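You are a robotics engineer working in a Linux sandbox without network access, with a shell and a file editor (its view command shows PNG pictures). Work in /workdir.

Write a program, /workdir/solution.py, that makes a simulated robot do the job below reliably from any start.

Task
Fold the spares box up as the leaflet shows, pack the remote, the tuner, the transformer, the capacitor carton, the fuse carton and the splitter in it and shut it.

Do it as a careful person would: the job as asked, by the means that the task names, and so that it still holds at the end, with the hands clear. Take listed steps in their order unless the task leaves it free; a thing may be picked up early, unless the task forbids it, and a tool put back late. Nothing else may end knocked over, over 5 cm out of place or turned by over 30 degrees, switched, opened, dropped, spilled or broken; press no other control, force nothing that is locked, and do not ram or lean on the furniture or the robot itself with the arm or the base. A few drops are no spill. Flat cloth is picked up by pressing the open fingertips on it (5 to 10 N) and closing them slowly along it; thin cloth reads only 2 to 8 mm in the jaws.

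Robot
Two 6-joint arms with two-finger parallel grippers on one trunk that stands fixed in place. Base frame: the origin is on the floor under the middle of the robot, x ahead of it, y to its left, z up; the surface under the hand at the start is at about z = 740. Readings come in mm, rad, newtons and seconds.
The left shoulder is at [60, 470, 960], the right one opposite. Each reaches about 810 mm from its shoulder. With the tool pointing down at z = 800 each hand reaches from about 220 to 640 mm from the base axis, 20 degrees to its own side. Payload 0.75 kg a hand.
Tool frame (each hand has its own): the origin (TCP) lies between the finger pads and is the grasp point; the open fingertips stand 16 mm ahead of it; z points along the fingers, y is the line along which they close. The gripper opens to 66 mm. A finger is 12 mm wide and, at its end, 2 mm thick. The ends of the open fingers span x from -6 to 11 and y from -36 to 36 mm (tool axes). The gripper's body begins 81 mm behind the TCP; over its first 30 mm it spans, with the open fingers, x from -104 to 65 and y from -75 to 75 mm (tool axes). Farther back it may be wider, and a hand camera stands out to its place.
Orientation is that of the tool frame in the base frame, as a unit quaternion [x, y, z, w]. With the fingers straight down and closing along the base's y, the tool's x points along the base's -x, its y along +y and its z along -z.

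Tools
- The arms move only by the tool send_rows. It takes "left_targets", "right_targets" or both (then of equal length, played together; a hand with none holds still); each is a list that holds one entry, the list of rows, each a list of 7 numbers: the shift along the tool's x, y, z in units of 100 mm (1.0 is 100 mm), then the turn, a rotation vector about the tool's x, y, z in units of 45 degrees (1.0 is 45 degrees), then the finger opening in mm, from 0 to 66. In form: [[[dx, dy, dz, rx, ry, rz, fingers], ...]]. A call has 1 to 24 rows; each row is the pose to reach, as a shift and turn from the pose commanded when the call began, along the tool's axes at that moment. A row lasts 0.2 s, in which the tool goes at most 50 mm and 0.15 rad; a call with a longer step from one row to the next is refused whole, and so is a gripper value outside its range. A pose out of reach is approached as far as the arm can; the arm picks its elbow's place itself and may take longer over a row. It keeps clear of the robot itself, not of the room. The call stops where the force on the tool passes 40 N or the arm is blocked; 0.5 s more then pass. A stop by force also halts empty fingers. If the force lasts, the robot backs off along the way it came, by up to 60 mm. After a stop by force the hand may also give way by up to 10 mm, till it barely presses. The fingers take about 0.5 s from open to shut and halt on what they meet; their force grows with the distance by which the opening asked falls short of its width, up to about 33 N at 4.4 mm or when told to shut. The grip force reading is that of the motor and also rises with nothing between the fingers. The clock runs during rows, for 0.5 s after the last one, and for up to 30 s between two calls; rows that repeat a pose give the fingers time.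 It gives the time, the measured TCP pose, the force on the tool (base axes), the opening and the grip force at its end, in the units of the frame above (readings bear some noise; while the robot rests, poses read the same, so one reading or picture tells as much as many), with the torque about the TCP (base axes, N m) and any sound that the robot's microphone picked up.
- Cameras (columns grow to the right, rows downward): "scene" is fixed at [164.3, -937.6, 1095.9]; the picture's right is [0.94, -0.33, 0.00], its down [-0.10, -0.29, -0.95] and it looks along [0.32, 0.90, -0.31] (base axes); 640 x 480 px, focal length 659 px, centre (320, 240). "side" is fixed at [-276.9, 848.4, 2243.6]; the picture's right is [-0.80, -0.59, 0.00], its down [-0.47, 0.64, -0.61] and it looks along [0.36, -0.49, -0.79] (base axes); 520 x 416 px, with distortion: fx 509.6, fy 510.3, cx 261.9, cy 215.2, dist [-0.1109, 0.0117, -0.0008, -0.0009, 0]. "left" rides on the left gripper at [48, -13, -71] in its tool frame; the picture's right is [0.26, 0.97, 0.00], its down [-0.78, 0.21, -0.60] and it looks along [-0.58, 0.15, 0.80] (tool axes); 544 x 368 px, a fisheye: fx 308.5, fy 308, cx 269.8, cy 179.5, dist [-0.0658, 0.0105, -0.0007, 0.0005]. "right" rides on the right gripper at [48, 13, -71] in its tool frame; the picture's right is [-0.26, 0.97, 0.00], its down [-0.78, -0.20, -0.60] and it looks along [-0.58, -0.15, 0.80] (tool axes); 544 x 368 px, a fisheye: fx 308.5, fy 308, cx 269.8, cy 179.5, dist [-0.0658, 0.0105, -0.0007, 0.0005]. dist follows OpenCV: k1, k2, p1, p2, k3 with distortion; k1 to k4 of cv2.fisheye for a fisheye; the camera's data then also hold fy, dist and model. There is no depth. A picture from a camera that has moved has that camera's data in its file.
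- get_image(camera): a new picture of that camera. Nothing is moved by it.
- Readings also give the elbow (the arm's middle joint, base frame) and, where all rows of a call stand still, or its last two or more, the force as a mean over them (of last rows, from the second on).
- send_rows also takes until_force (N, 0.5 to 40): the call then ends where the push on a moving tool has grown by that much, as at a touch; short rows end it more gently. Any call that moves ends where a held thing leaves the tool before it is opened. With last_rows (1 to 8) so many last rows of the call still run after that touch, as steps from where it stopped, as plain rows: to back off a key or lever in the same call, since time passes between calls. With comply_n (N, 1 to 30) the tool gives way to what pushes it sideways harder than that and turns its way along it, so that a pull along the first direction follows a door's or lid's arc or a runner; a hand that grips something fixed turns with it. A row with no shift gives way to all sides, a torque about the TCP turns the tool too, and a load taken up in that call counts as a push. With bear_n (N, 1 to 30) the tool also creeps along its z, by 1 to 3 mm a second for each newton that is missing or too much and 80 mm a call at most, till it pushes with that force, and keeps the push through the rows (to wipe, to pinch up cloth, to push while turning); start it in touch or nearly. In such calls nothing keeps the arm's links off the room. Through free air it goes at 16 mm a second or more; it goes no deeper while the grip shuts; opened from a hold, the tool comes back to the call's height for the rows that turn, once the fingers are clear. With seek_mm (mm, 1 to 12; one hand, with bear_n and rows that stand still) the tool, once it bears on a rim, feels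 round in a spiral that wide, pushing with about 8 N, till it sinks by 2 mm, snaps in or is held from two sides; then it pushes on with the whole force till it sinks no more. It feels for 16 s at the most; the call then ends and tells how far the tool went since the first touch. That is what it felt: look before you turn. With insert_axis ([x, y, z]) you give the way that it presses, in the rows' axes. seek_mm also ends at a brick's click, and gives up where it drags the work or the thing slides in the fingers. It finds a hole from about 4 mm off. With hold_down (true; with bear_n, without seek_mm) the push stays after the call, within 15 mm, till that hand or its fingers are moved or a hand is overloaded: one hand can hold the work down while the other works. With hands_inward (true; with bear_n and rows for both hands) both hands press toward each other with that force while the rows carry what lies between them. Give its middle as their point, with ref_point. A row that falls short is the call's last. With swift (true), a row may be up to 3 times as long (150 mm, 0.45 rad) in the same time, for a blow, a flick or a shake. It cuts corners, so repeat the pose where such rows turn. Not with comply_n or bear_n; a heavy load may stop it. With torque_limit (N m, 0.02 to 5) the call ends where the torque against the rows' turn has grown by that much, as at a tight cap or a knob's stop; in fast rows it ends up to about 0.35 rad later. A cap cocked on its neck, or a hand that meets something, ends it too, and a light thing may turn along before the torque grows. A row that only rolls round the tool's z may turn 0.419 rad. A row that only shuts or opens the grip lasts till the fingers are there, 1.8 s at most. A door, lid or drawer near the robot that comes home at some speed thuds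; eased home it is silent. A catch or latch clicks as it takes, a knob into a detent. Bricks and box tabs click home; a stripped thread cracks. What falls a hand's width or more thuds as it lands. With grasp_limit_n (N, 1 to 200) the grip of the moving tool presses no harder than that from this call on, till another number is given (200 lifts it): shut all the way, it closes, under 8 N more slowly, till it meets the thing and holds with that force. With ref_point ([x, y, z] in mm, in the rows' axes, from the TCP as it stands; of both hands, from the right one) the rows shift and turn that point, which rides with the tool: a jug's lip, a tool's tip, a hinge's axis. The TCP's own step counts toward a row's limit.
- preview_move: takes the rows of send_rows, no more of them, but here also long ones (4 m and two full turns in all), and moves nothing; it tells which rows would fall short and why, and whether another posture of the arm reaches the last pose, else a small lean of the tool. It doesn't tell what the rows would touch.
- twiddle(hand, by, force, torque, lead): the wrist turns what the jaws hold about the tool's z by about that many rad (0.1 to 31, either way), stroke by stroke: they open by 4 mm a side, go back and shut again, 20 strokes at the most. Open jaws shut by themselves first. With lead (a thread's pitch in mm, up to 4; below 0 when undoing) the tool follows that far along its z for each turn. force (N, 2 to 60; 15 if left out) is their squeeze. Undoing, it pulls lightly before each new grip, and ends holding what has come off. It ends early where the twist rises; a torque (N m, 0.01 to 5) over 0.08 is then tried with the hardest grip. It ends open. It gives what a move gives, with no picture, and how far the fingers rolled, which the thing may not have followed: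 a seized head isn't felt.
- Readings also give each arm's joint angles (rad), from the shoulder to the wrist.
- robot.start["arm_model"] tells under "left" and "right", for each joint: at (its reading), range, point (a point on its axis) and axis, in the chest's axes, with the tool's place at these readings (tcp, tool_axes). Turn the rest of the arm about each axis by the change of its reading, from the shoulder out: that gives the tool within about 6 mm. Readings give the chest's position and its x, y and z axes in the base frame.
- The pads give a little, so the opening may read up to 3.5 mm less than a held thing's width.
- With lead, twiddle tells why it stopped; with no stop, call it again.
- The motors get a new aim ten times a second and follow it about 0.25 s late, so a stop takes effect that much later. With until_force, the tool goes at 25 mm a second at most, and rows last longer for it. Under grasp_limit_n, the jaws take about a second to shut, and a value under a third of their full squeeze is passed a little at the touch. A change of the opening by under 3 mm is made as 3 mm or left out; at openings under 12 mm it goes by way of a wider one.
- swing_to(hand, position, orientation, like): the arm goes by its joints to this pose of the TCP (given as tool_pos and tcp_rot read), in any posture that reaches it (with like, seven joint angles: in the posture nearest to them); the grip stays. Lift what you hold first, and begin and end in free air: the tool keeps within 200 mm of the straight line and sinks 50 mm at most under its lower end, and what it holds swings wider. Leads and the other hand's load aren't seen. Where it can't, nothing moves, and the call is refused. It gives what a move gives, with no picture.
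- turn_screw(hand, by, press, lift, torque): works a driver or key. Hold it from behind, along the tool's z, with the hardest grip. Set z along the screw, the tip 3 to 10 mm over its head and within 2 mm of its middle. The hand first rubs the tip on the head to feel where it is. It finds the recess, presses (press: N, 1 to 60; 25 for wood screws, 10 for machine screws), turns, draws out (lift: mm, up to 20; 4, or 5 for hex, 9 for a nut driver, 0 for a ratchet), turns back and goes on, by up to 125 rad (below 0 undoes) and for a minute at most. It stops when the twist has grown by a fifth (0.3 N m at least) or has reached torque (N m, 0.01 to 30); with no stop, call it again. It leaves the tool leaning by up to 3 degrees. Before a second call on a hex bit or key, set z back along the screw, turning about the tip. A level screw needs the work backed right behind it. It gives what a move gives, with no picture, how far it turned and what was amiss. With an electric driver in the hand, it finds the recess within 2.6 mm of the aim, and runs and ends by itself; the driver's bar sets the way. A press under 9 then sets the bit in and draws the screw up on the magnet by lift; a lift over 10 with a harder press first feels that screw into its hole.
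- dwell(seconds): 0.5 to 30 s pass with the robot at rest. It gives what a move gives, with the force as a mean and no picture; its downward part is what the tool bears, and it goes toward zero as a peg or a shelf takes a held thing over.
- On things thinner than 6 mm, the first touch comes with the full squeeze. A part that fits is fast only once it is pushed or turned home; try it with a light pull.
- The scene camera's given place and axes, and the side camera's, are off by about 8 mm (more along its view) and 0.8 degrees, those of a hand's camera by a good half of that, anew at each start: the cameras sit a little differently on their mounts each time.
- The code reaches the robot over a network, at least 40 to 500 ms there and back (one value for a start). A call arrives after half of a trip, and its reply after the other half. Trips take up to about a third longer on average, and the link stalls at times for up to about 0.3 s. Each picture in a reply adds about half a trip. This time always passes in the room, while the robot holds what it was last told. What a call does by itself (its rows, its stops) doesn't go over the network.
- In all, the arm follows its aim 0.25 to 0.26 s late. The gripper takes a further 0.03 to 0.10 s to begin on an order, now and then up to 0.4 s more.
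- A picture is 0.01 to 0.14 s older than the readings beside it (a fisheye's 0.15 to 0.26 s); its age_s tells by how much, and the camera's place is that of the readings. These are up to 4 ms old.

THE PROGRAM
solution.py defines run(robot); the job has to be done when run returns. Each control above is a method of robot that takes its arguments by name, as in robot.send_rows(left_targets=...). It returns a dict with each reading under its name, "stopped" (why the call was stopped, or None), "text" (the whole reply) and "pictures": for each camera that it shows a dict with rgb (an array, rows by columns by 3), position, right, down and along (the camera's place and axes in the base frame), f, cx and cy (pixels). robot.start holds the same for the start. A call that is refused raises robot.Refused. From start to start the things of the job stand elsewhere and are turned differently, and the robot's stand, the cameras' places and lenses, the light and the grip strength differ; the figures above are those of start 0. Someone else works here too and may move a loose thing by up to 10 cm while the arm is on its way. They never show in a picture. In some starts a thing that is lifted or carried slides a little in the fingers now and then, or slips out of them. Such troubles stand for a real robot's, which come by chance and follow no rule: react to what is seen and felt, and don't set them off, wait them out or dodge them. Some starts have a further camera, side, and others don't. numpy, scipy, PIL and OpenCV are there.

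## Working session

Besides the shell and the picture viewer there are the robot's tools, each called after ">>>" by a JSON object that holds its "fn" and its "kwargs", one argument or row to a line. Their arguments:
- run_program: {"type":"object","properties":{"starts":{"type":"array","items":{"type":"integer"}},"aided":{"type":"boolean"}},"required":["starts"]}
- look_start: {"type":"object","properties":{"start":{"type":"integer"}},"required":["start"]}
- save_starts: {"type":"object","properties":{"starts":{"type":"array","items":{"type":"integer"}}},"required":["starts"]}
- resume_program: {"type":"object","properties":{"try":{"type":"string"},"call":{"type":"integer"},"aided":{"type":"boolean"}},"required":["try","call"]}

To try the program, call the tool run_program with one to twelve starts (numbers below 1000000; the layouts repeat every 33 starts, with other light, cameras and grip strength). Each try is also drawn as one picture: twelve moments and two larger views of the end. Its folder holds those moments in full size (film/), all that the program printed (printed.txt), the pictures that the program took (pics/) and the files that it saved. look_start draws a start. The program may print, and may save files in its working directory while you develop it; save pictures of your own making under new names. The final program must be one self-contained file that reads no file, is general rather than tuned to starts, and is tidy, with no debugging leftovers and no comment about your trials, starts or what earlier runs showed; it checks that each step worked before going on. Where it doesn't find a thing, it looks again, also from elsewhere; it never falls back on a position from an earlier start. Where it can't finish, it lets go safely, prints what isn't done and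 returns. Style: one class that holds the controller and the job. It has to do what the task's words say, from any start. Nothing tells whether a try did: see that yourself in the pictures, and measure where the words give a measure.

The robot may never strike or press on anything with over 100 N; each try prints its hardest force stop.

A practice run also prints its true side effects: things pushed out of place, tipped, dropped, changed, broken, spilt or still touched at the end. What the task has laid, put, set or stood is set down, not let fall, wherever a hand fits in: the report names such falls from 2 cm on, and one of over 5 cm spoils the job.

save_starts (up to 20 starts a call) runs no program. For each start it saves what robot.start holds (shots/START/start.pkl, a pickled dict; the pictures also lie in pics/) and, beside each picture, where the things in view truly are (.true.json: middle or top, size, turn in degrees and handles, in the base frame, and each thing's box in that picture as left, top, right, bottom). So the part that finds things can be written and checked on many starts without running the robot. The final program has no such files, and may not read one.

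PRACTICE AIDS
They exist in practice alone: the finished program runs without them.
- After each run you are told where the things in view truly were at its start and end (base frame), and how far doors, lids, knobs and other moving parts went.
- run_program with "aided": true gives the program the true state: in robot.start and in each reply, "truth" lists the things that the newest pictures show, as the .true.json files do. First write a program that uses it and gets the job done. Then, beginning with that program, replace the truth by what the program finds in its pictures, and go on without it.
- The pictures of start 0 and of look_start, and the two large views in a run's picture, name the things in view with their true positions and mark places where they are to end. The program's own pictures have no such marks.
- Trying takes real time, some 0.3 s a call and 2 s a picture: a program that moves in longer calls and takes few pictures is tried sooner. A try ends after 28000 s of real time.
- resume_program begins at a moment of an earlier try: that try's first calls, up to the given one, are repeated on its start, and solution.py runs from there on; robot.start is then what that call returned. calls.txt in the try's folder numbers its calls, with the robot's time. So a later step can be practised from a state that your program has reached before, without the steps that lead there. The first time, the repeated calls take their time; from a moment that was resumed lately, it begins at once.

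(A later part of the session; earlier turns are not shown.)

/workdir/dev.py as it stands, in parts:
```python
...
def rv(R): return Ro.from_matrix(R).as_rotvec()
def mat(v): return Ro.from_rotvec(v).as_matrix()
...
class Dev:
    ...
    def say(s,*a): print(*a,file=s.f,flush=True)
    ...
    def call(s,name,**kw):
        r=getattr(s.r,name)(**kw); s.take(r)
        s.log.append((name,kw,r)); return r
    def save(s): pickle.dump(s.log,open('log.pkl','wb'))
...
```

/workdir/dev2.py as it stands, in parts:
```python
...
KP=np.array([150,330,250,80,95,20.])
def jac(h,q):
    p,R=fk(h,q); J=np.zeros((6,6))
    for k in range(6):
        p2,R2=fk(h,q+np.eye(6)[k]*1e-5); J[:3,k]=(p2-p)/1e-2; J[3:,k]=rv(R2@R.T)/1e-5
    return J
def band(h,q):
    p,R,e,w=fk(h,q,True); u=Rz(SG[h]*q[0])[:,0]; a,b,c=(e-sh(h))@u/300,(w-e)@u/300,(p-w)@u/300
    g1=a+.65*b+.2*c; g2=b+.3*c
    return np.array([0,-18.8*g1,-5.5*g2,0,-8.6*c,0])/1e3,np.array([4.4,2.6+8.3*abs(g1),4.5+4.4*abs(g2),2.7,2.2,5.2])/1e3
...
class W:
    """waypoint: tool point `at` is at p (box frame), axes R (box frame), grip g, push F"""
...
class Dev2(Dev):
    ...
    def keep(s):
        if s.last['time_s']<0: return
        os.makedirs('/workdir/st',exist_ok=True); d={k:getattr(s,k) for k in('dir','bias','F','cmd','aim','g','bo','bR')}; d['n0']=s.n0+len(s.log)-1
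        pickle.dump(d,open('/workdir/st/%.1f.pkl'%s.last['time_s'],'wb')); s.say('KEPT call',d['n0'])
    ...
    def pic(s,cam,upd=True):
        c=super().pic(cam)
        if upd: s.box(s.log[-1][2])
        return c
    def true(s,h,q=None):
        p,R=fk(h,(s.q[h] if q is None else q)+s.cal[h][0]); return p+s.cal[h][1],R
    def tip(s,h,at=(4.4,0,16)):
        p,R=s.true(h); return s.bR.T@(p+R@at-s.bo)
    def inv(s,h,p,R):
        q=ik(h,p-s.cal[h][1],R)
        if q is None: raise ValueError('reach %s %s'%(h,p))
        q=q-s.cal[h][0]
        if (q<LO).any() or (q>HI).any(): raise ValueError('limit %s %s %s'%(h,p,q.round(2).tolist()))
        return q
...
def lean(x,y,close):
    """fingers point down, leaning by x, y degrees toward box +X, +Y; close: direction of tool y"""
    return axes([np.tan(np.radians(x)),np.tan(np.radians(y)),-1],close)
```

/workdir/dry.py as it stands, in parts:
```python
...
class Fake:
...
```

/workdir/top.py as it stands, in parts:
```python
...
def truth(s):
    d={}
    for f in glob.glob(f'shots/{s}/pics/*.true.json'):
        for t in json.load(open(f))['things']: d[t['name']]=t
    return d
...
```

View /workdir/v/m.png

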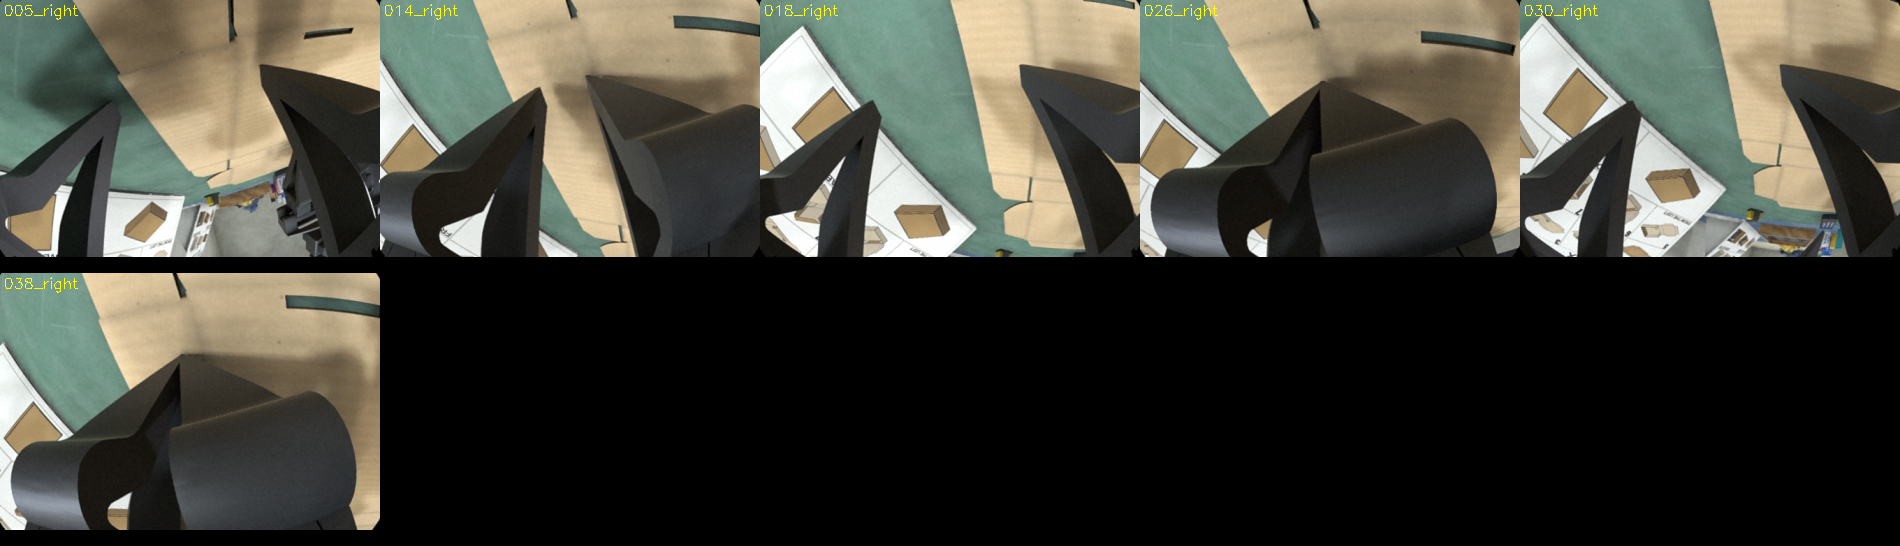

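```bash
cd /workdir && ls && cat dev2.py && cat dev.py && cat kin.py
```

```text
__pycache__
cal0.py
cam.py
dev.py
dev2.py
dry.py
fing.py
fit0.py
kin.py
lag0.py
lag1.py
lag2.py
lg
mont.py
parts.py
pics
runs
shots
solution.py
st
start0
top.py
v
import numpy as np, pickle, time, os, sys
from dev import *
KP=np.array([150,330,250,80,95,20.])
def jac(h,q):
    p,R=fk(h,q); J=np.zeros((6,6))
    for k in range(6):
        p2,R2=fk(h,q+np.eye(6)[k]*1e-5); J[:3,k]=(p2-p)/1e-2; J[3:,k]=rv(R2@R.T)/1e-5
    return J
def band(h,q):
    p,R,e,w=fk(h,q,True); u=Rz(SG[h]*q[0])[:,0]; a,b,c=(e-sh(h))@u/300,(w-e)@u/300,(p-w)@u/300
    g1=a+.65*b+.2*c; g2=b+.3*c
    return np.array([0,-18.8*g1,-5.5*g2,0,-8.6*c,0])/1e3,np.array([4.4,2.6+8.3*abs(g1),4.5+4.4*abs(g2),2.7,2.2,5.2])/1e3
def axes(z,y):
    z=unit(z); y=np.array(y,float); y=unit(y-z*(y@z)); return np.c_[np.cross(y,z),y,z]
CAL0={'left':(np.radians([1.2,.8,-1.1,-3.6,.9,-.7]),np.array([-.2,-2.3,0])),'right':(np.radians([.4,.8,-1.2,-2.9,3.4,2.1]),np.array([5.1,5.7,0]))}
class W:
    """waypoint: tool point `at` is at p (box frame), axes R (box frame), grip g, push F"""
    def __init__(s,p=None,R=None,g=None,F=(0,0,0),at=(4.4,0,16)): s.p,s.R,s.g,s.F,s.at=p,R,g,np.array(F,float),np.array(at,float)
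class Dev2(Dev):
    def __init__(s,robot,cal=CAL0):
        super().__init__(robot); s.cal=cal
        if robot.start['time_s']>0:
            t=robot.start['time_s']; f=max((float(f[:-4]),f) for f in os.listdir('/workdir/st') if float(f[:-4])<=t+.01)[1]; s.say('state',f,t)
            s.__dict__.update(pickle.load(open('/workdir/st/'+f,'rb'))); return
        s.dir={h:np.zeros(6) for h in SG}; s.bias={h:np.zeros(6) for h in SG}; s.F={h:np.zeros(3) for h in SG}; s.n0=0
        s.cmd={h:(s.p[h]+[2,0,9],tool(0)) for h in SG}; s.aim={h:s.true(h) for h in SG}
        s.box(robot.start)
    def keep(s):
        if s.last['time_s']<0: return
        os.makedirs('/workdir/st',exist_ok=True); d={k:getattr(s,k) for k in('dir','bias','F','cmd','aim','g','bo','bR')}; d['n0']=s.n0+len(s.log)-1
        pickle.dump(d,open('/workdir/st/%.1f.pkl'%s.last['time_s'],'wb')); s.say('KEPT call',d['n0'])
    def box(s,r):
        for t in r.get('truth',[]):
            if t['name']=='spares box': s.bo=np.r_[t['centre'][:2],740]; s.bR=Rz(np.radians(t['yaw']))
    def pic(s,cam,upd=True):
        c=super().pic(cam)
        if upd: s.box(s.log[-1][2])
        return c
    def true(s,h,q=None):
        p,R=fk(h,(s.q[h] if q is None else q)+s.cal[h][0]); return p+s.cal[h][1],R
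    def tip(s,h,at=(4.4,0,16)):
        p,R=s.true(h); return s.bR.T@(p+R@at-s.bo)
    def inv(s,h,p,R):
        q=ik(h,p-s.cal[h][1],R)
        if q is None: raise ValueError('reach %s %s'%(h,p))
        q=q-s.cal[h][0]
        if (q<LO).any() or (q>HI).any(): raise ValueError('limit %s %s %s'%(h,p,q.round(2).tolist()))
        return q
    def run(s,left=None,right=None,v=25,w=0.11,hold=0,tag='',learn=False,**kw):
        paths={h:(x if isinstance(x,list) else [x]) for h,x in (('left',left),('right',right)) if x is not None}
        n=max(map(len,paths.values())); rows={h:[] for h in paths}; cur={h:(*s.aim[h],s.g[h],s.F[h]) for h in paths}
        for i in range(n):
            nx={}; at={}
            for h in paths:
                e=paths[h][min(i,len(paths[h])-1)]; R=cur[h][1] if e.R is None else s.bR@e.R; at[h]=e.at
                p=cur[h][0]+cur[h][1]@e.at if e.p is None else s.bo+s.bR@np.array(e.p,float)
                nx[h]=(p-R@e.at,R,cur[h][2] if e.g is None else e.g,s.bR@e.F)
            k=max(1,int(np.ceil(max(max(np.linalg.norm(nx[h][0]-cur[h][0])/v,np.linalg.norm(rv(cur[h][1].T@nx[h][1]))/w) for h in paths)-1e-6)))
            for h in paths:
                (p0,R0,g0,F0),(p1,R1,g1,F1)=cur[h],nx[h]; d=rv(R0.T@R1); a,b=p0+R0@at[h],p1+R1@at[h]
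                for j in range(1,k+1):
                    u=j/k; R=R0@mat(d*u); rows[h].append((a+(b-a)*u-R@at[h],R,g1,F0+(F1-F0)*u))
            cur=nx
        for h in paths: rows[h]+=[rows[h][-1]]*hold
        for a in range(0,len(rows[h]),24):
            arg={}; end={}
            for h in paths:
                p0,R0=s.cmd[h]; q0=s.inv(h,*s.aim[h]); out=[]
                for p,R,g,F in rows[h][a:a+24]:
                    q=s.inv(h,p,R); s.dir[h]=np.clip(s.dir[h]+(q-q0)/.001,-1,1); q0=q; c,hw=band(h,q)
                    qc=q+c+s.bias[h]+hw*s.dir[h]+(jac(h,q)[:3].T@F/KP if F.any() else 0); pc,Rc=fk(h,qc)
                    out.append([*map(float,R0.T@(pc-p0)/100),*map(float,rv(R0.T@Rc)/(np.pi/4)),float(g)])
                arg[h+'_targets']=[out]; s.cmd[h]=(pc,Rc); s.aim[h]=(p,R); s.g[h]=g; s.F[h]=F; end[h]=(q,qc)
            r=s.call('send_rows',**arg,**kw)
            odd=[k+': '+str(r[k]) for k in r if k not in s.r.start and 'mean force' not in k and 'allow a turn' not in k and 'stops so' not in k]
            for h in paths:
                q,qc=end[h]; p,R=s.aim[h]; pt,Rt=s.true(h); a_=at[h]; s.log[-1][2]['qc_'+h]=qc
                s.say(s.n0+len(s.log)-1,tag,h[0],'at',s.tip(h,a_),'err',s.bR.T@(pt+Rt@a_-p-R@a_),'F',s.bR.T@np.array(r[h+'_wrist_force']),'g',r[h+'_opening'],(r['stopped'] or '')[:70],*odd); odd=[]
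                if r['stopped'] or any(k.startswith(h+' hand out') for k in r):
                    s.cmd[h]=(s.p[h].copy(),s.R[h].copy()); s.aim[h]=s.true(h); s.F[h]=np.zeros(3)
                elif learn: s.bias[h]+=q-s.q[h]
            if r['stopped']: break
        return r
def lean(x,y,close):
    """fingers point down, leaning by x, y degrees toward box +X, +Y; close: direction of tool y"""
    return axes([np.tan(np.radians(x)),np.tan(np.radians(y)),-1],close)
import numpy as np, pickle, time, os, sys
from scipy.spatial.transform import Rotation as Ro
from kin import *
np.set_printoptions(precision=1,suppress=True,linewidth=200)
def rv(R): return Ro.from_matrix(R).as_rotvec()
def mat(v): return Ro.from_rotvec(v).as_matrix()
def unit(v): v=np.asarray(v,float); return v/np.linalg.norm(v)
def tool(az,tilt=0,roll=0):
    """fingers lean by tilt toward azimuth az; roll 0: camera on the side opposite to az (degrees)"""
    return Rz(np.radians(az))@Ry(np.pi-np.radians(tilt))@Rz(np.radians(roll))
class Dev:
    def __init__(s,robot):
        s.r=robot; s.log=[('start',{},robot.start)]; s.f=open('log.txt','w'); s.take(robot.start)
        s.cmd={h:(s.p[h].copy(),s.R[h].copy()) for h in SG}; s.g={h:(66 if robot.start[h+'_opening']>64 else robot.start[h+'_opening']) for h in SG}
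        s.truth={}
    def say(s,*a): print(*a,file=s.f,flush=True)
    def take(s,r):
        if 'left_tool_pos' in r:
            s.last=r
            s.q={h:q6(r[h+'_joint angles']) for h in SG}
            s.p={h:np.array(r[h+'_tool_pos']) for h in SG}; s.R={h:Ro.from_quat(r[h+'_tcp_rot']).as_matrix() for h in SG}
    def call(s,name,**kw):
        r=getattr(s.r,name)(**kw); s.take(r)
        s.log.append((name,kw,r)); return r
    def save(s): pickle.dump(s.log,open('log.pkl','wb'))
    def pic(s,cam):
        r=s.call('get_image',camera=cam); r['pictures'][cam]['q']=s.q.copy()
        for t in r.get('truth',[]): s.truth[t['name']]=t
        s.say(len(s.log)-1,'pic',cam,s.angles(r)); return r['pictures'][cam]
    def angles(s,r):
        o=''
        for t in r.get('truth',[]):
            if 'now' in t and t['name'].startswith('spares'): o+=' %s=%.0f'%(''.join(w[0] if w!='wall' else 'W' for w in t['name'].split()[2:]),t['now'])
            if t['name']=='spares box': o+=' box=%s,%s,%s'%(t['centre'],t['yaw'],t['tilt'])
        return o
    def go(s,paths,v=30,w=0.14,hold=0,tag='',**kw):
        """paths: hand -> list of (p,R[,grip]); the same number of points for both hands"""
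        n=len(next(iter(paths.values()))); rows={h:[] for h in paths}; cur={h:(*s.cmd[h],s.g[h]) for h in paths}
        for i in range(n):
            nx={}
            for h in paths:
                e=paths[h][i]; nx[h]=(cur[h][0] if e[0] is None else np.array(e[0],float),cur[h][1] if e[1] is None else e[1],e[2] if len(e)>2 else cur[h][2])
            k=max(1,int(np.ceil(max(max(np.linalg.norm(nx[h][0]-cur[h][0])/v,np.linalg.norm(rv(cur[h][1].T@nx[h][1]))/w) for h in paths)-1e-6)))
            for h in paths:
                d=rv(cur[h][1].T@nx[h][1])
                for j in range(1,k+1): rows[h].append((cur[h][0]+(nx[h][0]-cur[h][0])*j/k,cur[h][1]@mat(d*j/k),nx[h][2]))
            cur=nx
        for h in paths: rows[h]+=[rows[h][-1]]*hold
        N=len(rows[h])
        for a in range(0,N,24):
            arg={}
            for h in paths:
                p0,R0=s.cmd[h]
                arg[h+'_targets']=[[[*map(float,R0.T@(p-p0)/100),*map(float,rv(R0.T@R)/(np.pi/4)),float(g)] for p,R,g in rows[h][a:a+24]]]
            r=s.call('send_rows',**arg,**kw)
            odd=[k+': '+str(r[k]) for k in r if k not in s.r.start and 'mean force' not in k and 'allow a turn' not in k]
            for h in paths:
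                p,R,g=rows[h][a:a+24][-1]; s.g[h]=g
                s.cmd[h]=(p,R)
                s.say(len(s.log)-1,tag,h[0],'t=%.1f'%r['time_s'],'p',s.p[h],'err',s.p[h]-p,np.degrees(rv(s.R[h]@R.T)),'F',np.array(r[h+'_wrist_force']),'g',r[h+'_opening'],r['stopped'] or '',*odd)
                if r['stopped'] or any(k.startswith(h+' hand out') for k in r) or 'bear_n' in kw or 'comply_n' in kw: s.cmd[h]=(s.p[h].copy(),s.R[h].copy())
            if r['stopped']: break
        return r
    def to(s,h,p=None,R=None,g=None,**kw): return s.go({h:[(p,R,s.g[h] if g is None else g)]},**kw)
import numpy as np
from scipy.spatial.transform import Rotation as Ro
L1=np.hypot(300,60); A1=np.arctan2(60,300); L2=300.0; L3=199.6
SG={'left':-1.0,'right':1.0}
LO=np.array([-3.054,-1.815,0.035,-3.054,-1.8326,-3.054]); HI=np.array([3.054,1.2217,3.1067,3.054,2.199,3.054])
def Rz(a): c,s=np.cos(a),np.sin(a); return np.array([[c,-s,0],[s,c,0],[0,0,1.]])
def Ry(a): c,s=np.cos(a),np.sin(a); return np.array([[c,0,s],[0,1.,0],[-s,0,c]])
def Rx(a): c,s=np.cos(a),np.sin(a); return np.array([[1.,0,0],[0,c,-s],[0,s,c]])
def sh(h): return np.array([60.,-470*SG[h],960.])
def q6(q): return np.array([q[0],q[1],q[3],q[4],q[5],q[6]])
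def fk(h,q,full=False):
    s=SG[h]; R=Rz(s*q[0]); e=sh(h)+R@Ry(q[1]+A1)@[0,0,L1]
    R=R@Ry(q[1]+q[2]); w=e+R@[0,0,L2]
    R=R@Rz(s*q[3])@Ry(q[4])@Rz(s*q[5]); p=w+R@[0,0,L3]
    return (p,R,e,w) if full else (p,R)
def ik(h,p,R):
    s=SG[h]; w=p-R[:,2]*L3-sh(h); az=np.arctan2(w[1],w[0]); r=np.hypot(w[0],w[1]); d=np.hypot(r,w[2])
    c=(d*d-L1*L1-L2*L2)/(2*L1*L2)
    if abs(c)>1: return None
    b=np.arccos(c); a=np.arctan2(r,w[2])-np.arctan2(L2*np.sin(b),L1+L2*np.cos(b))
    q1=a-A1; q2=b+A1
    M=(Rz(az)@Ry(q1+q2)).T@R
    q4=np.arccos(np.clip(M[2,2],-1,1)); q3=np.arctan2(M[1,2],M[0,2]); q5=np.arctan2(M[2,1],-M[2,0])
    return np.array([s*az,q1,q2,s*q3,q4,s*q5])
if __name__=='__main__':
    import pickle
    np.set_printoptions(precision=3,suppress=True,linewidth=200)
    for n in range(0,33,4):
        s=pickle.load(open(f'shots/{n}/start.pkl','rb'))
        for h in SG:
            q=q6(s[h+'_joint angles']); p,R=fk(h,q); Rm=Ro.from_quat(s[h+'_tcp_rot']).as_matrix()
            c=s['pictures'][h]; C=np.c_[c['right'],c['down'],c['along']]
            print(n,h,p-s[h+'_tool_pos'],Ro.from_matrix(R.T@Rm).as_rotvec(),ik(h,p,R)-q,Rm.T@(c['position']-s[h+'_tool_pos']),Rm.T@c['along'],c['f'],c['cx'],c['cy'],c['rgb'].shape)
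```

```bash
cd /workdir && cat solution.py && cat dry.py && cat lg && cat mont.py && cat cam.py && ls runs st
```

```text
import sys; sys.path.insert(0,'/workdir')
from dev2 import *
def run(robot):
    d=Dev2(robot)
    try: job(d)
    finally: d.save()
def job(d):
    d.run(left=W([0,140,80]))
    for ty,G,FZ in ((3,12,15),(15,12,15),(3,20,20),(15,20,20)):
        a=(9.3,0,16); y=-60; R0=lean(0,ty,[-1,0,0])
        d.run(right=W([135,y,25],Ry(np.radians(3.5))@R0,66,at=a),learn=True)
        d.run(right=W([135,y,8],at=a),learn=True,v=4)
        d.run(right=[W([135,y,1.5],F=[0,0,-FZ],at=a)],v=3,tag='down')
        d.run(right=W(None,g=0,F=[0,0,-FZ],at=a),grasp_limit_n=G,hold=1,tag='shut')
        A=np.array([164.5-d.last['right_opening'],3]); P=[]
        for th in (2,4,7,10,14,18,22,26):
            t=np.radians(th); B=np.array([116.5+48*np.cos(t),.5+48*np.sin(t)]); M=(A+B)/2; l=np.degrees(np.arctan2(*(B-A)[::-1]))
            P.append(W([M[0],y,M[1]],Ry(-np.radians(l))@R0,F=[0,0,-FZ],at=a))
        d.run(right=P,w=.06,tag='lift'); d.pic('right',False)
        d.run(right=W([M[0]+4,y,M[1]+15],g=66,at=a),tag='open'); d.run(right=W([M[0]+8,y,M[1]+50],at=a)); d.pic('right')
# kinematic dry run: checks reach/limits/row sizes with a perfect robot
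import pickle,sys,os,copy
from dev2 import *
import dev2
class Fake:
    Refused=RuntimeError
    def __init__(s,n,t=None):
        s.start=pickle.load(open(f'/workdir/shots/{n}/start.pkl','rb'))
        import top; s.start['truth']=list(top.truth(n).values()); s.s=dict(s.start); s.c={h:(np.array(s.s[h+'_tool_pos'])+[2,0,9],tool(0)) for h in SG}; s.t=0
        if t: s.start['time_s']=t; s.c=pickle.load(open('/workdir/st/%.1f.pkl'%t,'rb'))['cmd']; s.s['truth']=[]
    def send_rows(s,**kw):
        for h in SG:
            if h+'_targets' in kw:
                p0,R0=s.c[h]; pp,Rp=p0,R0
                for r in kw[h+'_targets'][0]:
                    p,R=p0+R0@r[:3]*100,R0@mat(np.array(r[3:6])*np.pi/4)
                    assert np.linalg.norm(p-pp)<50 and np.linalg.norm(rv(Rp.T@R))<.15,'step'; pp,Rp=p,R
                s.c[h]=(p,R); q=ik(h,p,R); q=q-band(h,q)[0]; p,R=fk(h,q); n=len(kw[h+'_targets'][0])
                s.s[h+'_tool_pos']=p; s.s[h+'_tcp_rot']=Ro.from_matrix(R).as_quat(); s.s[h+'_joint angles']=np.insert(q,2,0)
        s.t+=n*.2+1; s.s['time_s']=-1
        return dict(s.s)
    def get_image(s,camera): s.t+=2; return {'pictures':{camera:dict(s.start['pictures'][camera])},'stopped':None}
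    def dwell(s,seconds): s.t+=seconds; return dict(s.s)
f=Fake(int(sys.argv[1]),float(sys.argv[2]) if len(sys.argv)>2 else None); os.chdir('/tmp'); import solution; solution.run(f); print('dry ok, s:',f.t)
#!/bin/bash
d=$(ls -d runs/${1:-*}* | tail -1); [ -z "$1" ] && d=$(ls -d runs/* | tail -1); cut -c1-${W:-190} $d/log.txt | sed -E 's/ [a-zW]+=-?0\b//g' | sed 's/\[ */[/g; s/  */ /g; s/\.0,/,/g'
import sys,cv2,numpy as np,glob,os
def mont(files,out,cols=4,w=480):
    ims=[]
    for f in files:
        i=cv2.imread(f); h=int(w*0.72); k=min(w/i.shape[1],h/i.shape[0]); i=cv2.resize(i,None,fx=k,fy=k,interpolation=cv2.INTER_AREA if k<1 else cv2.INTER_CUBIC)
        c=np.zeros((h,w,3),np.uint8); c[:i.shape[0],:i.shape[1]]=i[:h,:w]; cv2.putText(c,os.path.basename(f)[:-4],(3,15),0,0.5,(0,255,255),1); ims.append(c)
    while len(ims)%cols: ims.append(ims[0]*0)
    cv2.imwrite(out,np.vstack([np.hstack(ims[i:i+cols]) for i in range(0,len(ims),cols)]))
if __name__=='__main__':
    run=sorted(glob.glob('runs/%s*'%sys.argv[1]))[-1] if sys.argv[1]!='last' else sorted(glob.glob('runs/*'))[-1]
    pat=sys.argv[2] if len(sys.argv)>2 else '*'
    cols=int(sys.argv[3]) if len(sys.argv)>3 else 4; w=int(sys.argv[4]) if len(sys.argv)>4 else 400
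    fs=sum([sorted(f for f in glob.glob(run+'/pics/'+p+'.png') if '/000_' not in f) for p in pat.split(',')],[])
    mont(fs,'v/m.png',cols,w)
import numpy as np, cv2
def camR(c): return np.c_[c['right'],c['down'],c['along']]
def proj(c,P,pos=None,R=None):
    pos=c['position'] if pos is None else pos; R=camR(c) if R is None else R
    X=(np.asarray(P,float)-pos)@R; fy=c.get('fy',c['f']); m=c.get('model')
    if m=='fisheye':
        r=np.hypot(X[...,0],X[...,1])+1e-9; t=np.arctan2(r,X[...,2]); k=c['dist']; t2=t*t
        s=t*(1+t2*(k[0]+t2*(k[1]+t2*(k[2]+t2*k[3]))))/r; x,y=X[...,0]*s,X[...,1]*s
    else:
        z=np.maximum(X[...,2],1e-3); x,y=X[...,0]/z,X[...,1]/z
        if m:
            k1,k2,p1,p2,k3=c['dist']; r2=np.minimum(x*x+y*y,1.5); s=1+r2*(k1+r2*(k2+r2*k3))
            x,y=x*s+2*p1*x*y+p2*(r2+2*x*x),y*s+p1*(r2+2*y*y)+2*p2*x*y
    return np.stack([c['cx']+c['f']*x,c['cy']+fy*y],-1)
def rect(c,org,yaw,x0,x1,y0,y1,k=2,z=742.6,pos=None,R=None):
    xs,ys=np.meshgrid(np.arange(x0,x1,1/k),np.arange(y1,y0,-1/k)); a=np.radians(yaw)
    P=np.stack([org[0]+xs*np.cos(a)-ys*np.sin(a),org[1]+xs*np.sin(a)+ys*np.cos(a),xs*0+z],-1)
    u=proj(c,P,pos,R).astype(np.float32)
    return cv2.remap(c['rgb'][...,::-1].copy(),u[...,0],u[...,1],cv2.INTER_CUBIC)
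runs:
003_start9
004_start0
005_start0
006_start0
006_start9
007_start0
008_start0
009_start0
010_start0
011_start0

st:
7.3.pkl
```

View /workdir/start0/pics/000_scene.png

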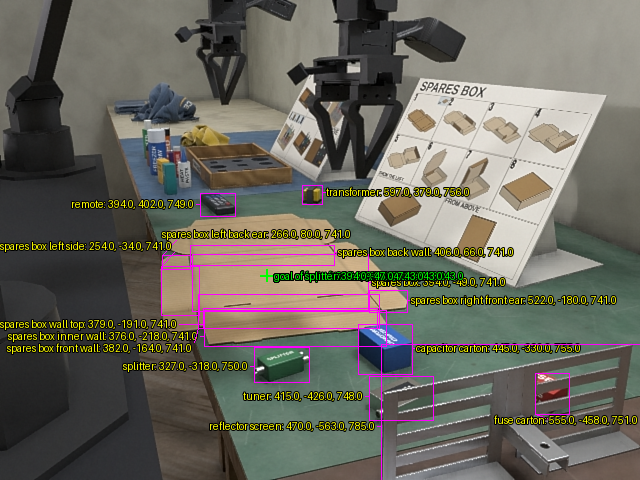

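View /workdir/start0/pics/000_side.png

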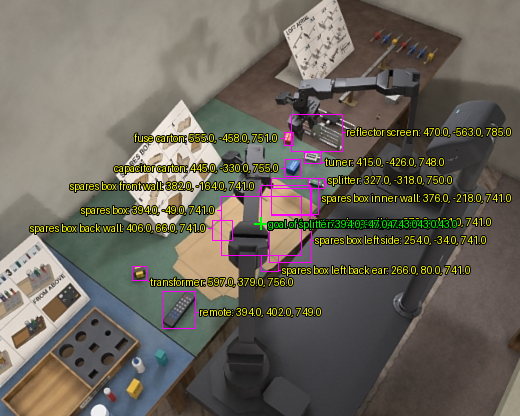

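```bash
cd /workdir && python3 - <<'E'
import re
s=open('dev2.py').read()
a=s.index("        for a in range(0,len(rows[h]),24):"); b=s.index("def lean(")
new='''        cm={}
        for h in paths:
            q0=s.inv(h,*s.aim[h]); out=[]
            for p,R,g,F in rows[h]:
                q=s.inv(h,p,R); s.dir[h]=np.clip(s.dir[h]+(q-q0)/.001,-1,1); q0=q; c,hw=band(h,q)
                qc=q+c+s.bias[h]+hw*s.dir[h]+(jac(h,q)[:3].T@F/KP if F.any() else 0); out.append((*fk(h,qc),g,p,R,F,q,qc))
            cm[h]=out
        full={h:[] for h in paths}; prev={h:s.cmd[h] for h in paths}; lim=3 if kw.get('swift') else 1
        for i in range(len(out)):
            k=int(max(max(np.linalg.norm(cm[h][i][0]-prev[h][0])/48,np.linalg.norm(rv(prev[h][1].T@cm[h][i][1]))/.145) for h in paths)/lim)+1
            for h in paths:
                e=cm[h][i]; d=rv(prev[h][1].T@e[1])
                for j in range(1,k+1): full[h].append((prev[h][0]+(e[0]-prev[h][0])*j/k,prev[h][1]@mat(d*j/k),*e[2:]))
                prev[h]=e[:2]
        for a in range(0,len(full[h]),24):
            arg={}; end={}
            for h in paths:
                p0,R0=s.cmd[h]; out=[]
                for pc,Rc,g,p,R,F,q,qc in full[h][a:a+24]:
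                    out.append([*map(float,R0.T@(pc-p0)/100),*map(float,rv(R0.T@Rc)/(np.pi/4)),float(g)])
                arg[h+'_targets']=[out]; s.cmd[h]=(pc,Rc); s.aim[h]=(p,R); s.g[h]=g; s.F[h]=F; end[h]=(q,qc)
            r=s.call('send_rows',**arg,**kw)
            odd=[k+': '+str(r[k]) for k in r if k not in s.r.start and 'mean force' not in k and 'allow a turn' not in k and 'stops so' not in k]
            for h in paths:
                q,qc=end[h]; p,R=s.aim[h]; pt,Rt=s.true(h); a_=at[h]; s.log[-1][2]['qc_'+h]=qc
                s.say(s.n0+len(s.log)-1,tag,h[0],'at',s.tip(h,a_),'err',s.bR.T@(pt+Rt@a_-p-R@a_),'F',s.bR.T@np.array(r[h+'_wrist_force']),'g',r[h+'_opening'],(r['stopped'] or '')[:70],*odd); odd=[]
                if r['stopped'] or any(k.startswith(h+' hand out') for k in r):
                    s.cmd[h]=(s.p[h].copy(),s.R[h].copy()); s.aim[h]=s.true(h); s.F[h]=np.zeros(3)
                elif learn: s.bias[h]+=q-s.q[h]
            if r['stopped']: break
        return r
    def ang(s,name):
        return s.truth['spares box '+name]['now']
'''
open('dev2.py','w').write(s[:a]+new+s[b:])
E
cat > solution.py <<'E'
import sys; sys.path.insert(0,'/workdir')
from dev2 import *
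def run(robot):
    d=Dev2(robot)
    try: job(d)
    finally: d.save()
def job(d):
    y=20
    RL=lean(7,-15,[1,0,0]); RR=lean(-7,35,[-1,0,0])
    if (RL[:,0]@[0,1,0])<0: RL=RL@Rz(np.pi)
    if (RR[:,0]@[0,-1,0])<0: RR=RR@Rz(np.pi)
    aL=(9.3,33*np.sign(RL[:,1]@[-1,0,0]),16); aR=(9.3,33*np.sign(RR[:,1]@[1,0,0]),16)
    def both(x,z,N=0,fz=0): return W([-x,y,z],RL,66,[N,0,-fz],aL),W([x,y,z],RR,66,[-N,0,-fz],aR)
    def go(L,**kw):
        P=[both(*e) for e in L]; return d.run(left=[p[0] for p in P],right=[p[1] for p in P],**kw)
    d.run(left=W([-150,y+40,150],RL,66,at=aL),right=W([172,y-60,150],RR,66,at=aR))
    go([(172,30)],learn=True); d.pic('scene'); d.keep()
    for N in (6,12,20):
        go([(172,10)],learn=True,v=8)
        go([(172,0,0,2)],v=4,tag='down')
        go([(164.5,0,0,1),(164.5,0,N,1)],v=3,hold=2,tag='squeeze'); d.pic('scene',False)
        L=[]
        for th,k in ((3,1),(6,1),(10,.9),(15,.8),(20,.6),(30,.4),(40,.3)):
            t=np.radians(th); L.append((116.5+48*np.cos(t),48*np.sin(t),max(3,N*k)))
        go(L[:3],v=8,tag='lift'); d.pic('scene',False)
        go(L[3:],v=8,tag='lift'); d.pic('scene',False); d.pic('right',False); d.pic('left',False)
        a=d.ang('right side')
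        go([(172,25)],tag='off'); d.pic('scene')
        if a>20: break
    d.keep()
E
python3 - <<'E'
import re
s=open('/workdir/dry.py').read()
s=s.replace("f=Fake(","dev2.Dev2.ang=lambda s,n:0\nf=Fake(")
open('/workdir/dry.py','w').write(s)
E
rm -f st/*; python3 dry.py 0
```

```text
dry ok, s: 75.2
```

>>> {"fn": "run_program", "kwargs": {
  "starts": [0],
  "aided": true
}}

```text
start 0: the program ran to its end; ended at 47 s after 39 calls; force stops 0; side effects: none; picture: runs/012_start0/film.png
truly, at the start (base frame, mm): spares box middle [394.0, -49.0, 741.0], turned -6.0 degrees; remote middle [394.0, 402.0, 749.0], turned -175.0 degrees; spares box inside top [394.0, -47.0, 743.0], turned -6.0 degrees; tuner middle [415.0, -426.0, 748.0], turned -163.0 degrees; transformer middle [597.0, 379.0, 756.0], turned -124.0 degrees; capacitor carton middle [445.0, -330.0, 755.0], turned 98.0 degrees; fuse carton middle [555.0, -458.0, 751.0], turned -68.0 degrees; splitter middle [327.0, -318.0, 750.0], turned 14.0 degrees; spares box inner wall middle [376.0, -218.0, 741.0], turned to 0.0 degrees (shut 90.0, open 0.0); spares box wall top middle [379.0, -191.0, 741.0], turned to -0.0 degrees (shut 90.0, open 0.0); spares box back wall middle [406.0, 66.0, 741.0], turned to -0.0 degrees (shut 90.0, open 0.0); spares box left back ear middle [266.0, 80.0, 741.0], turned to 0.0 degrees (shut 90.0, open 0.0); spares box front wall middle [382.0, -164.0, 741.0], turned to -0.0 degrees (shut 90.0, open 0.0); reflector screen middle [470.0, -563.0, 785.0], turned -90.0 degrees; spares box left side middle [254.0, -34.0, 741.0], turned to 0.0 degrees (shut 90.0, open 0.0); spares box right front ear middle [522.0, -180.0, 741.0], turned to -0.0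 degrees (shut 90.0, open 0.0)
truly, at the end (base frame, mm): spares box middle [373.0, -40.0, 742.0], turned -6.0 degrees; remote middle [394.0, 402.0, 749.0], turned -175.0 degrees; spares box inside top [373.0, -38.0, 743.0], turned -6.0 degrees; tuner middle [415.0, -426.0, 748.0], turned -163.0 degrees; transformer middle [597.0, 379.0, 756.0], turned -124.0 degrees; capacitor carton middle [445.0, -330.0, 755.0], turned 98.0 degrees; fuse carton middle [555.0, -458.0, 751.0], turned -68.0 degrees; splitter middle [327.0, -318.0, 750.0], turned 14.0 degrees; spares box left side middle [233.0, -25.0, 741.0], turned to -0.2 degrees (shut 90.0, open 0.0); spares box right side middle [513.0, -54.0, 742.0], turned to 0.0 degrees (shut 90.0, open 0.0); spares box left back ear middle [245.0, 89.0, 742.0], turned to 0.4 degrees (shut 90.0, open 0.0); spares box right back ear middle [525.0, 60.0, 742.0], turned to 0.1 degrees (shut 90.0, open 0.0); spares box right front ear middle [501.0, -171.0, 742.0], turned to 0.3 degrees (shut 90.0, open 0.0); spares box left front ear middle [221.0, -142.0, 741.0], turned to 0.0 degrees (shut 90.0, open 0.0); spares box back wall middle [385.0, 75.0, 742.0], turned to -0.0 degrees (shut 90.0, open 0.0); spares box front wall middle [361.0, -155.0, 742.0], turned to 0.2 degrees (shut 90.0, open 0.0)
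truly, parts that move: spares box inner wall turns from 90 (shut) to 0 (open) degrees: 0 at the start, 0 to 0 on the way, 0 at the end; spares box wall top turns from 90 (shut) to 0 (open) degrees: -0 at the start, -0 to -0 on the way, -0 at the end; spares box back wall turns from 90 (shut) to 0 (open) degrees: -0 at the start, -0.1 to -0 on the way, -0 at the end; spares box left back ear turns from 90 (shut) to 0 (open) degrees: 0 at the start, 0 to 0.4 on the way, 0.4 at the end; spares box front wall turns from 90 (shut) to 0 (open) degrees: -0 at the start, -0 to 0.2 on the way, 0.2 at the end; spares box left side turns from 90 (shut) to 0 (open) degrees: 0 at the start, -0.4 to 0 on the way, -0.2 at the end; spares box right front ear turns from 90 (shut) to 0 (open) degrees: -0 at the start, -0 to 0.3 on the way, 0.3 at the end; spares box right side turns from 90 (shut) to 0 (open) degrees: 0 at the start, 0 to 0 on the way, 0 at the end
```

```bash
cd /workdir && ./lg && python3 mont.py last '*' 4 400
```

```text
1 l at [-150.8 61. 152.1] err [-0.8 1. 2.1] F [2.5 -2.2 -0.8] g 65.9 
1 r at [172.2 -39.8 149.8] err [0.2 0.2 -0.2] F [-4.3 -1.9 -0.1] g 65.9 
2 l at [-173.3 21.6 34. ] err [-1.3 1.6 4. ] F [-2.7 3.2 0.1] g 65.9 
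2 r at [171.2 22.2 30.5] err [-0.8 2.2 0.5] F [-2. -1.8 1.7] g 65.9 
3 pic scene box=[394, -49, 741.0],-6,0
KEPT call 3
4 l at [-174. 22.3 7.5] err [-2. 2.3 -2.5] F [-0.9 1.8 2.4] g 65.9 
4 r at [170. 21.7 8. ] err [-2. 1.7 -2. ] F [-3.8 -3. 0.7] g 65.9 
5 down l at [-171.4 20.2 -0.5] err [0.6 0.2 -0.5] F [0.4 2.2 2.3] g 65.9 
5 down r at [169.8 22.3 -1. ] err [-2.2 2.3 -1. ] F [-3.7 -3.1 1.5] g 65.9 
6 squeeze l at [-164. 15.9 1.1] err [0.5 -4.1 1.1] F [-6.7 2.1 0.6] g 65.9 
6 squeeze r at [164.7 16.4 -0.9] err [0.2 -3.6 -0.9] F [9. 4.3 -2.5] g 65.9 
7 pic scene box=[395, -50, 742.0],-6,0
8 lift l at [-150.6 18.6 12. ] err [13.2 -1.4 3.6] F [0. 0.6 -1.6] g 65.9 
8 lift r at [150.6 23.3 2.2] err [-13.2 3.3 -6.1] F [2. 1.9 -2.7] g 65.9 
9 pic scene box=[382, -47, 742.0],-7,0
10 lift l at [-147.1 16.7 34.2] err [6.2 -3.3 3.3] F [-0.4 0.2 -2.5] g 65.9 
10 lift r at [147.7 20.1 28.9] err [-5.6 0.1 -2. ] F [4.4 3.7 -2.1] g 65.9 
11 pic scene box=[382, -47, 742.0],-7,0
12 pic right box=[382, -47, 742.0],-7,0
13 pic left box=[382, -47, 742.0],-7,0
14 off l at [-171. 16.2 26.7] err [1. -3.8 1.7] F [2.4 -3.8 -1.9] g 65.9 
14 off r at [175.4 15.3 26.5] err [3.4 -4.7 1.5] F [-4.3 -2.9 1.1] g 65.9 
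15 pic scene box=[382, -47, 742.0],-7,0
16 l at [-169.7 15.9 12.8] err [2.3 -4.1 2.8] F [0.1 -0.5 4.9] g 65.9 
16 r at [172.2 18.1 10.8] err [0.2 -1.9 0.8] F [4.6 3.6 -1.8] g 65.9 
17 down l at [-169.3 15.4 12.9] err [2.7 -4.6 12.9] F [1.9 -1.4 8.4] g 65.9 left hand out of reach, approached as far as the arm can: row 1 (row 1: the arm would meet the robot's bod
17 down r at [170.4 18.8 3.6] err [-1.6 -1.2 3.6] F [-3.6 -3.4 1.5] g 65.9 
18 squeeze l at [-169. 15.4 12.2] err [-4.5 -4.6 12.2] F [-3.5 6.7 11.2] g 65.9 left hand out of reach, approached as far as the arm can: row 3 (row 3: the arm would meet the robot's 
18 squeeze r at [167.6 19. 4.8] err [3.1 -1. 4.8] F [4.9 5.3 -2.1] g 65.9 
19 pic scene box=[382, -47, 742.0],-7,0
20 lift l at [-136.8 20.7 9.6] err [27. 0.7 1.2] F [0.9 0. -1.7] g 65.9 
20 lift r at [166.4 18.5 13.9] err [2.6 -1.5 5.6] F [3.8 3. -1.5] g 65.9 
21 pic scene box=[382, -47, 742.0],-7,0
22 lift l at [-141. 19.2 29.6] err [12.3 -0.8 -1.3] F [-0.3 0.1 -1.9] g 65.9 
22 lift r at [171.9 12.8 42. ] err [18.7 -7.2 11.1] F [3.3 3.6 -1.9] g 65.9 
23 pic scene box=[382, -47, 742.0],-7,0
24 pic right box=[382, -47, 742.0],-7,0
25 pic left box=[382, -47, 742.0],-7,0
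26 off l at [-169.1 15.2 21.9] err [2.9 -4.8 -3.1] F [2.5 -3.6 -1.7] g 65.9 
26 off r at [203.6 3.9 40.8] err [31.6 -16.1 15.8] F [-3.7 -3.6 1.9] g 65.9 
27 pic scene box=[382, -47, 742.0],-7,0
28 l at [-169.7 16.2 13.3] err [2.3 -3.8 3.3] F [-1. 4.9 8.5] g 65.9 
28 r at [204.8 4. 26.9] err [32.8 -16. 16.9] F [-3. -2.8 0.7] g 65.9 
29 down l at [-169.8 16.4 12.8] err [2.2 -3.6 12.8] F [-1.3 4.5 8.6] g 65.9 left hand out of reach, approached as far as the arm can: row 1 (row 1: the arm would meet the robot's bod
29 down r at [175.3 22.3 9.2] err [3.3 2.3 9.2] F [-0.5 1.3 1.2] g 65.9 
30 squeeze l at [-137.2 19.6 2.5] err [27.3 -0.4 2.5] F [-5.3 3.3 4.7] g 65.9 
30 squeeze r at [131.9 36.4 2.7] err [-32.6 16.4 2.7] F [5.7 3. 1.6] g 65.9 
31 pic scene box=[377, -41, 742.0],-6,0
32 lift l at [-127.4 24.4 10.3] err [36.3 4.4 1.9] F [1.4 -2.3 -2.2] g 65.9 
32 lift r at [120.9 38.3 3.9] err [-42.8 18.3 -4.5] F [3.3 1.4 -3.5] g 65.9 
33 pic scene box=[373, -40, 742.0],-6,0
34 lift l at [-140.5 24.1 25.5] err [12.8 4.1 -5.4] F [-0.2 0.2 -2.4] g 65.9 
34 lift r at [134.7 29.8 32.7] err [-18.6 9.8 1.9] F [4.6 3.2 -1.9] g 65.9 
35 pic scene box=[373, -40, 742.0],-6,0
36 pic right box=[373, -40, 742.0],-6,0
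37 pic left box=[373, -40, 742.0],-6,0
38 off l at [-173.6 19.8 20. ] err [-1.6 -0.2 -5. ] F [0.7 -3.2 -1.9] g 65.9 
38 off r at [172.8 18.6 32. ] err [0.8 -1.4 7. ] F [-3.6 -3.1 0.7] g 65.9 
39 pic scene box=[373, -40, 742.0],-6,0
KEPT call 39
```

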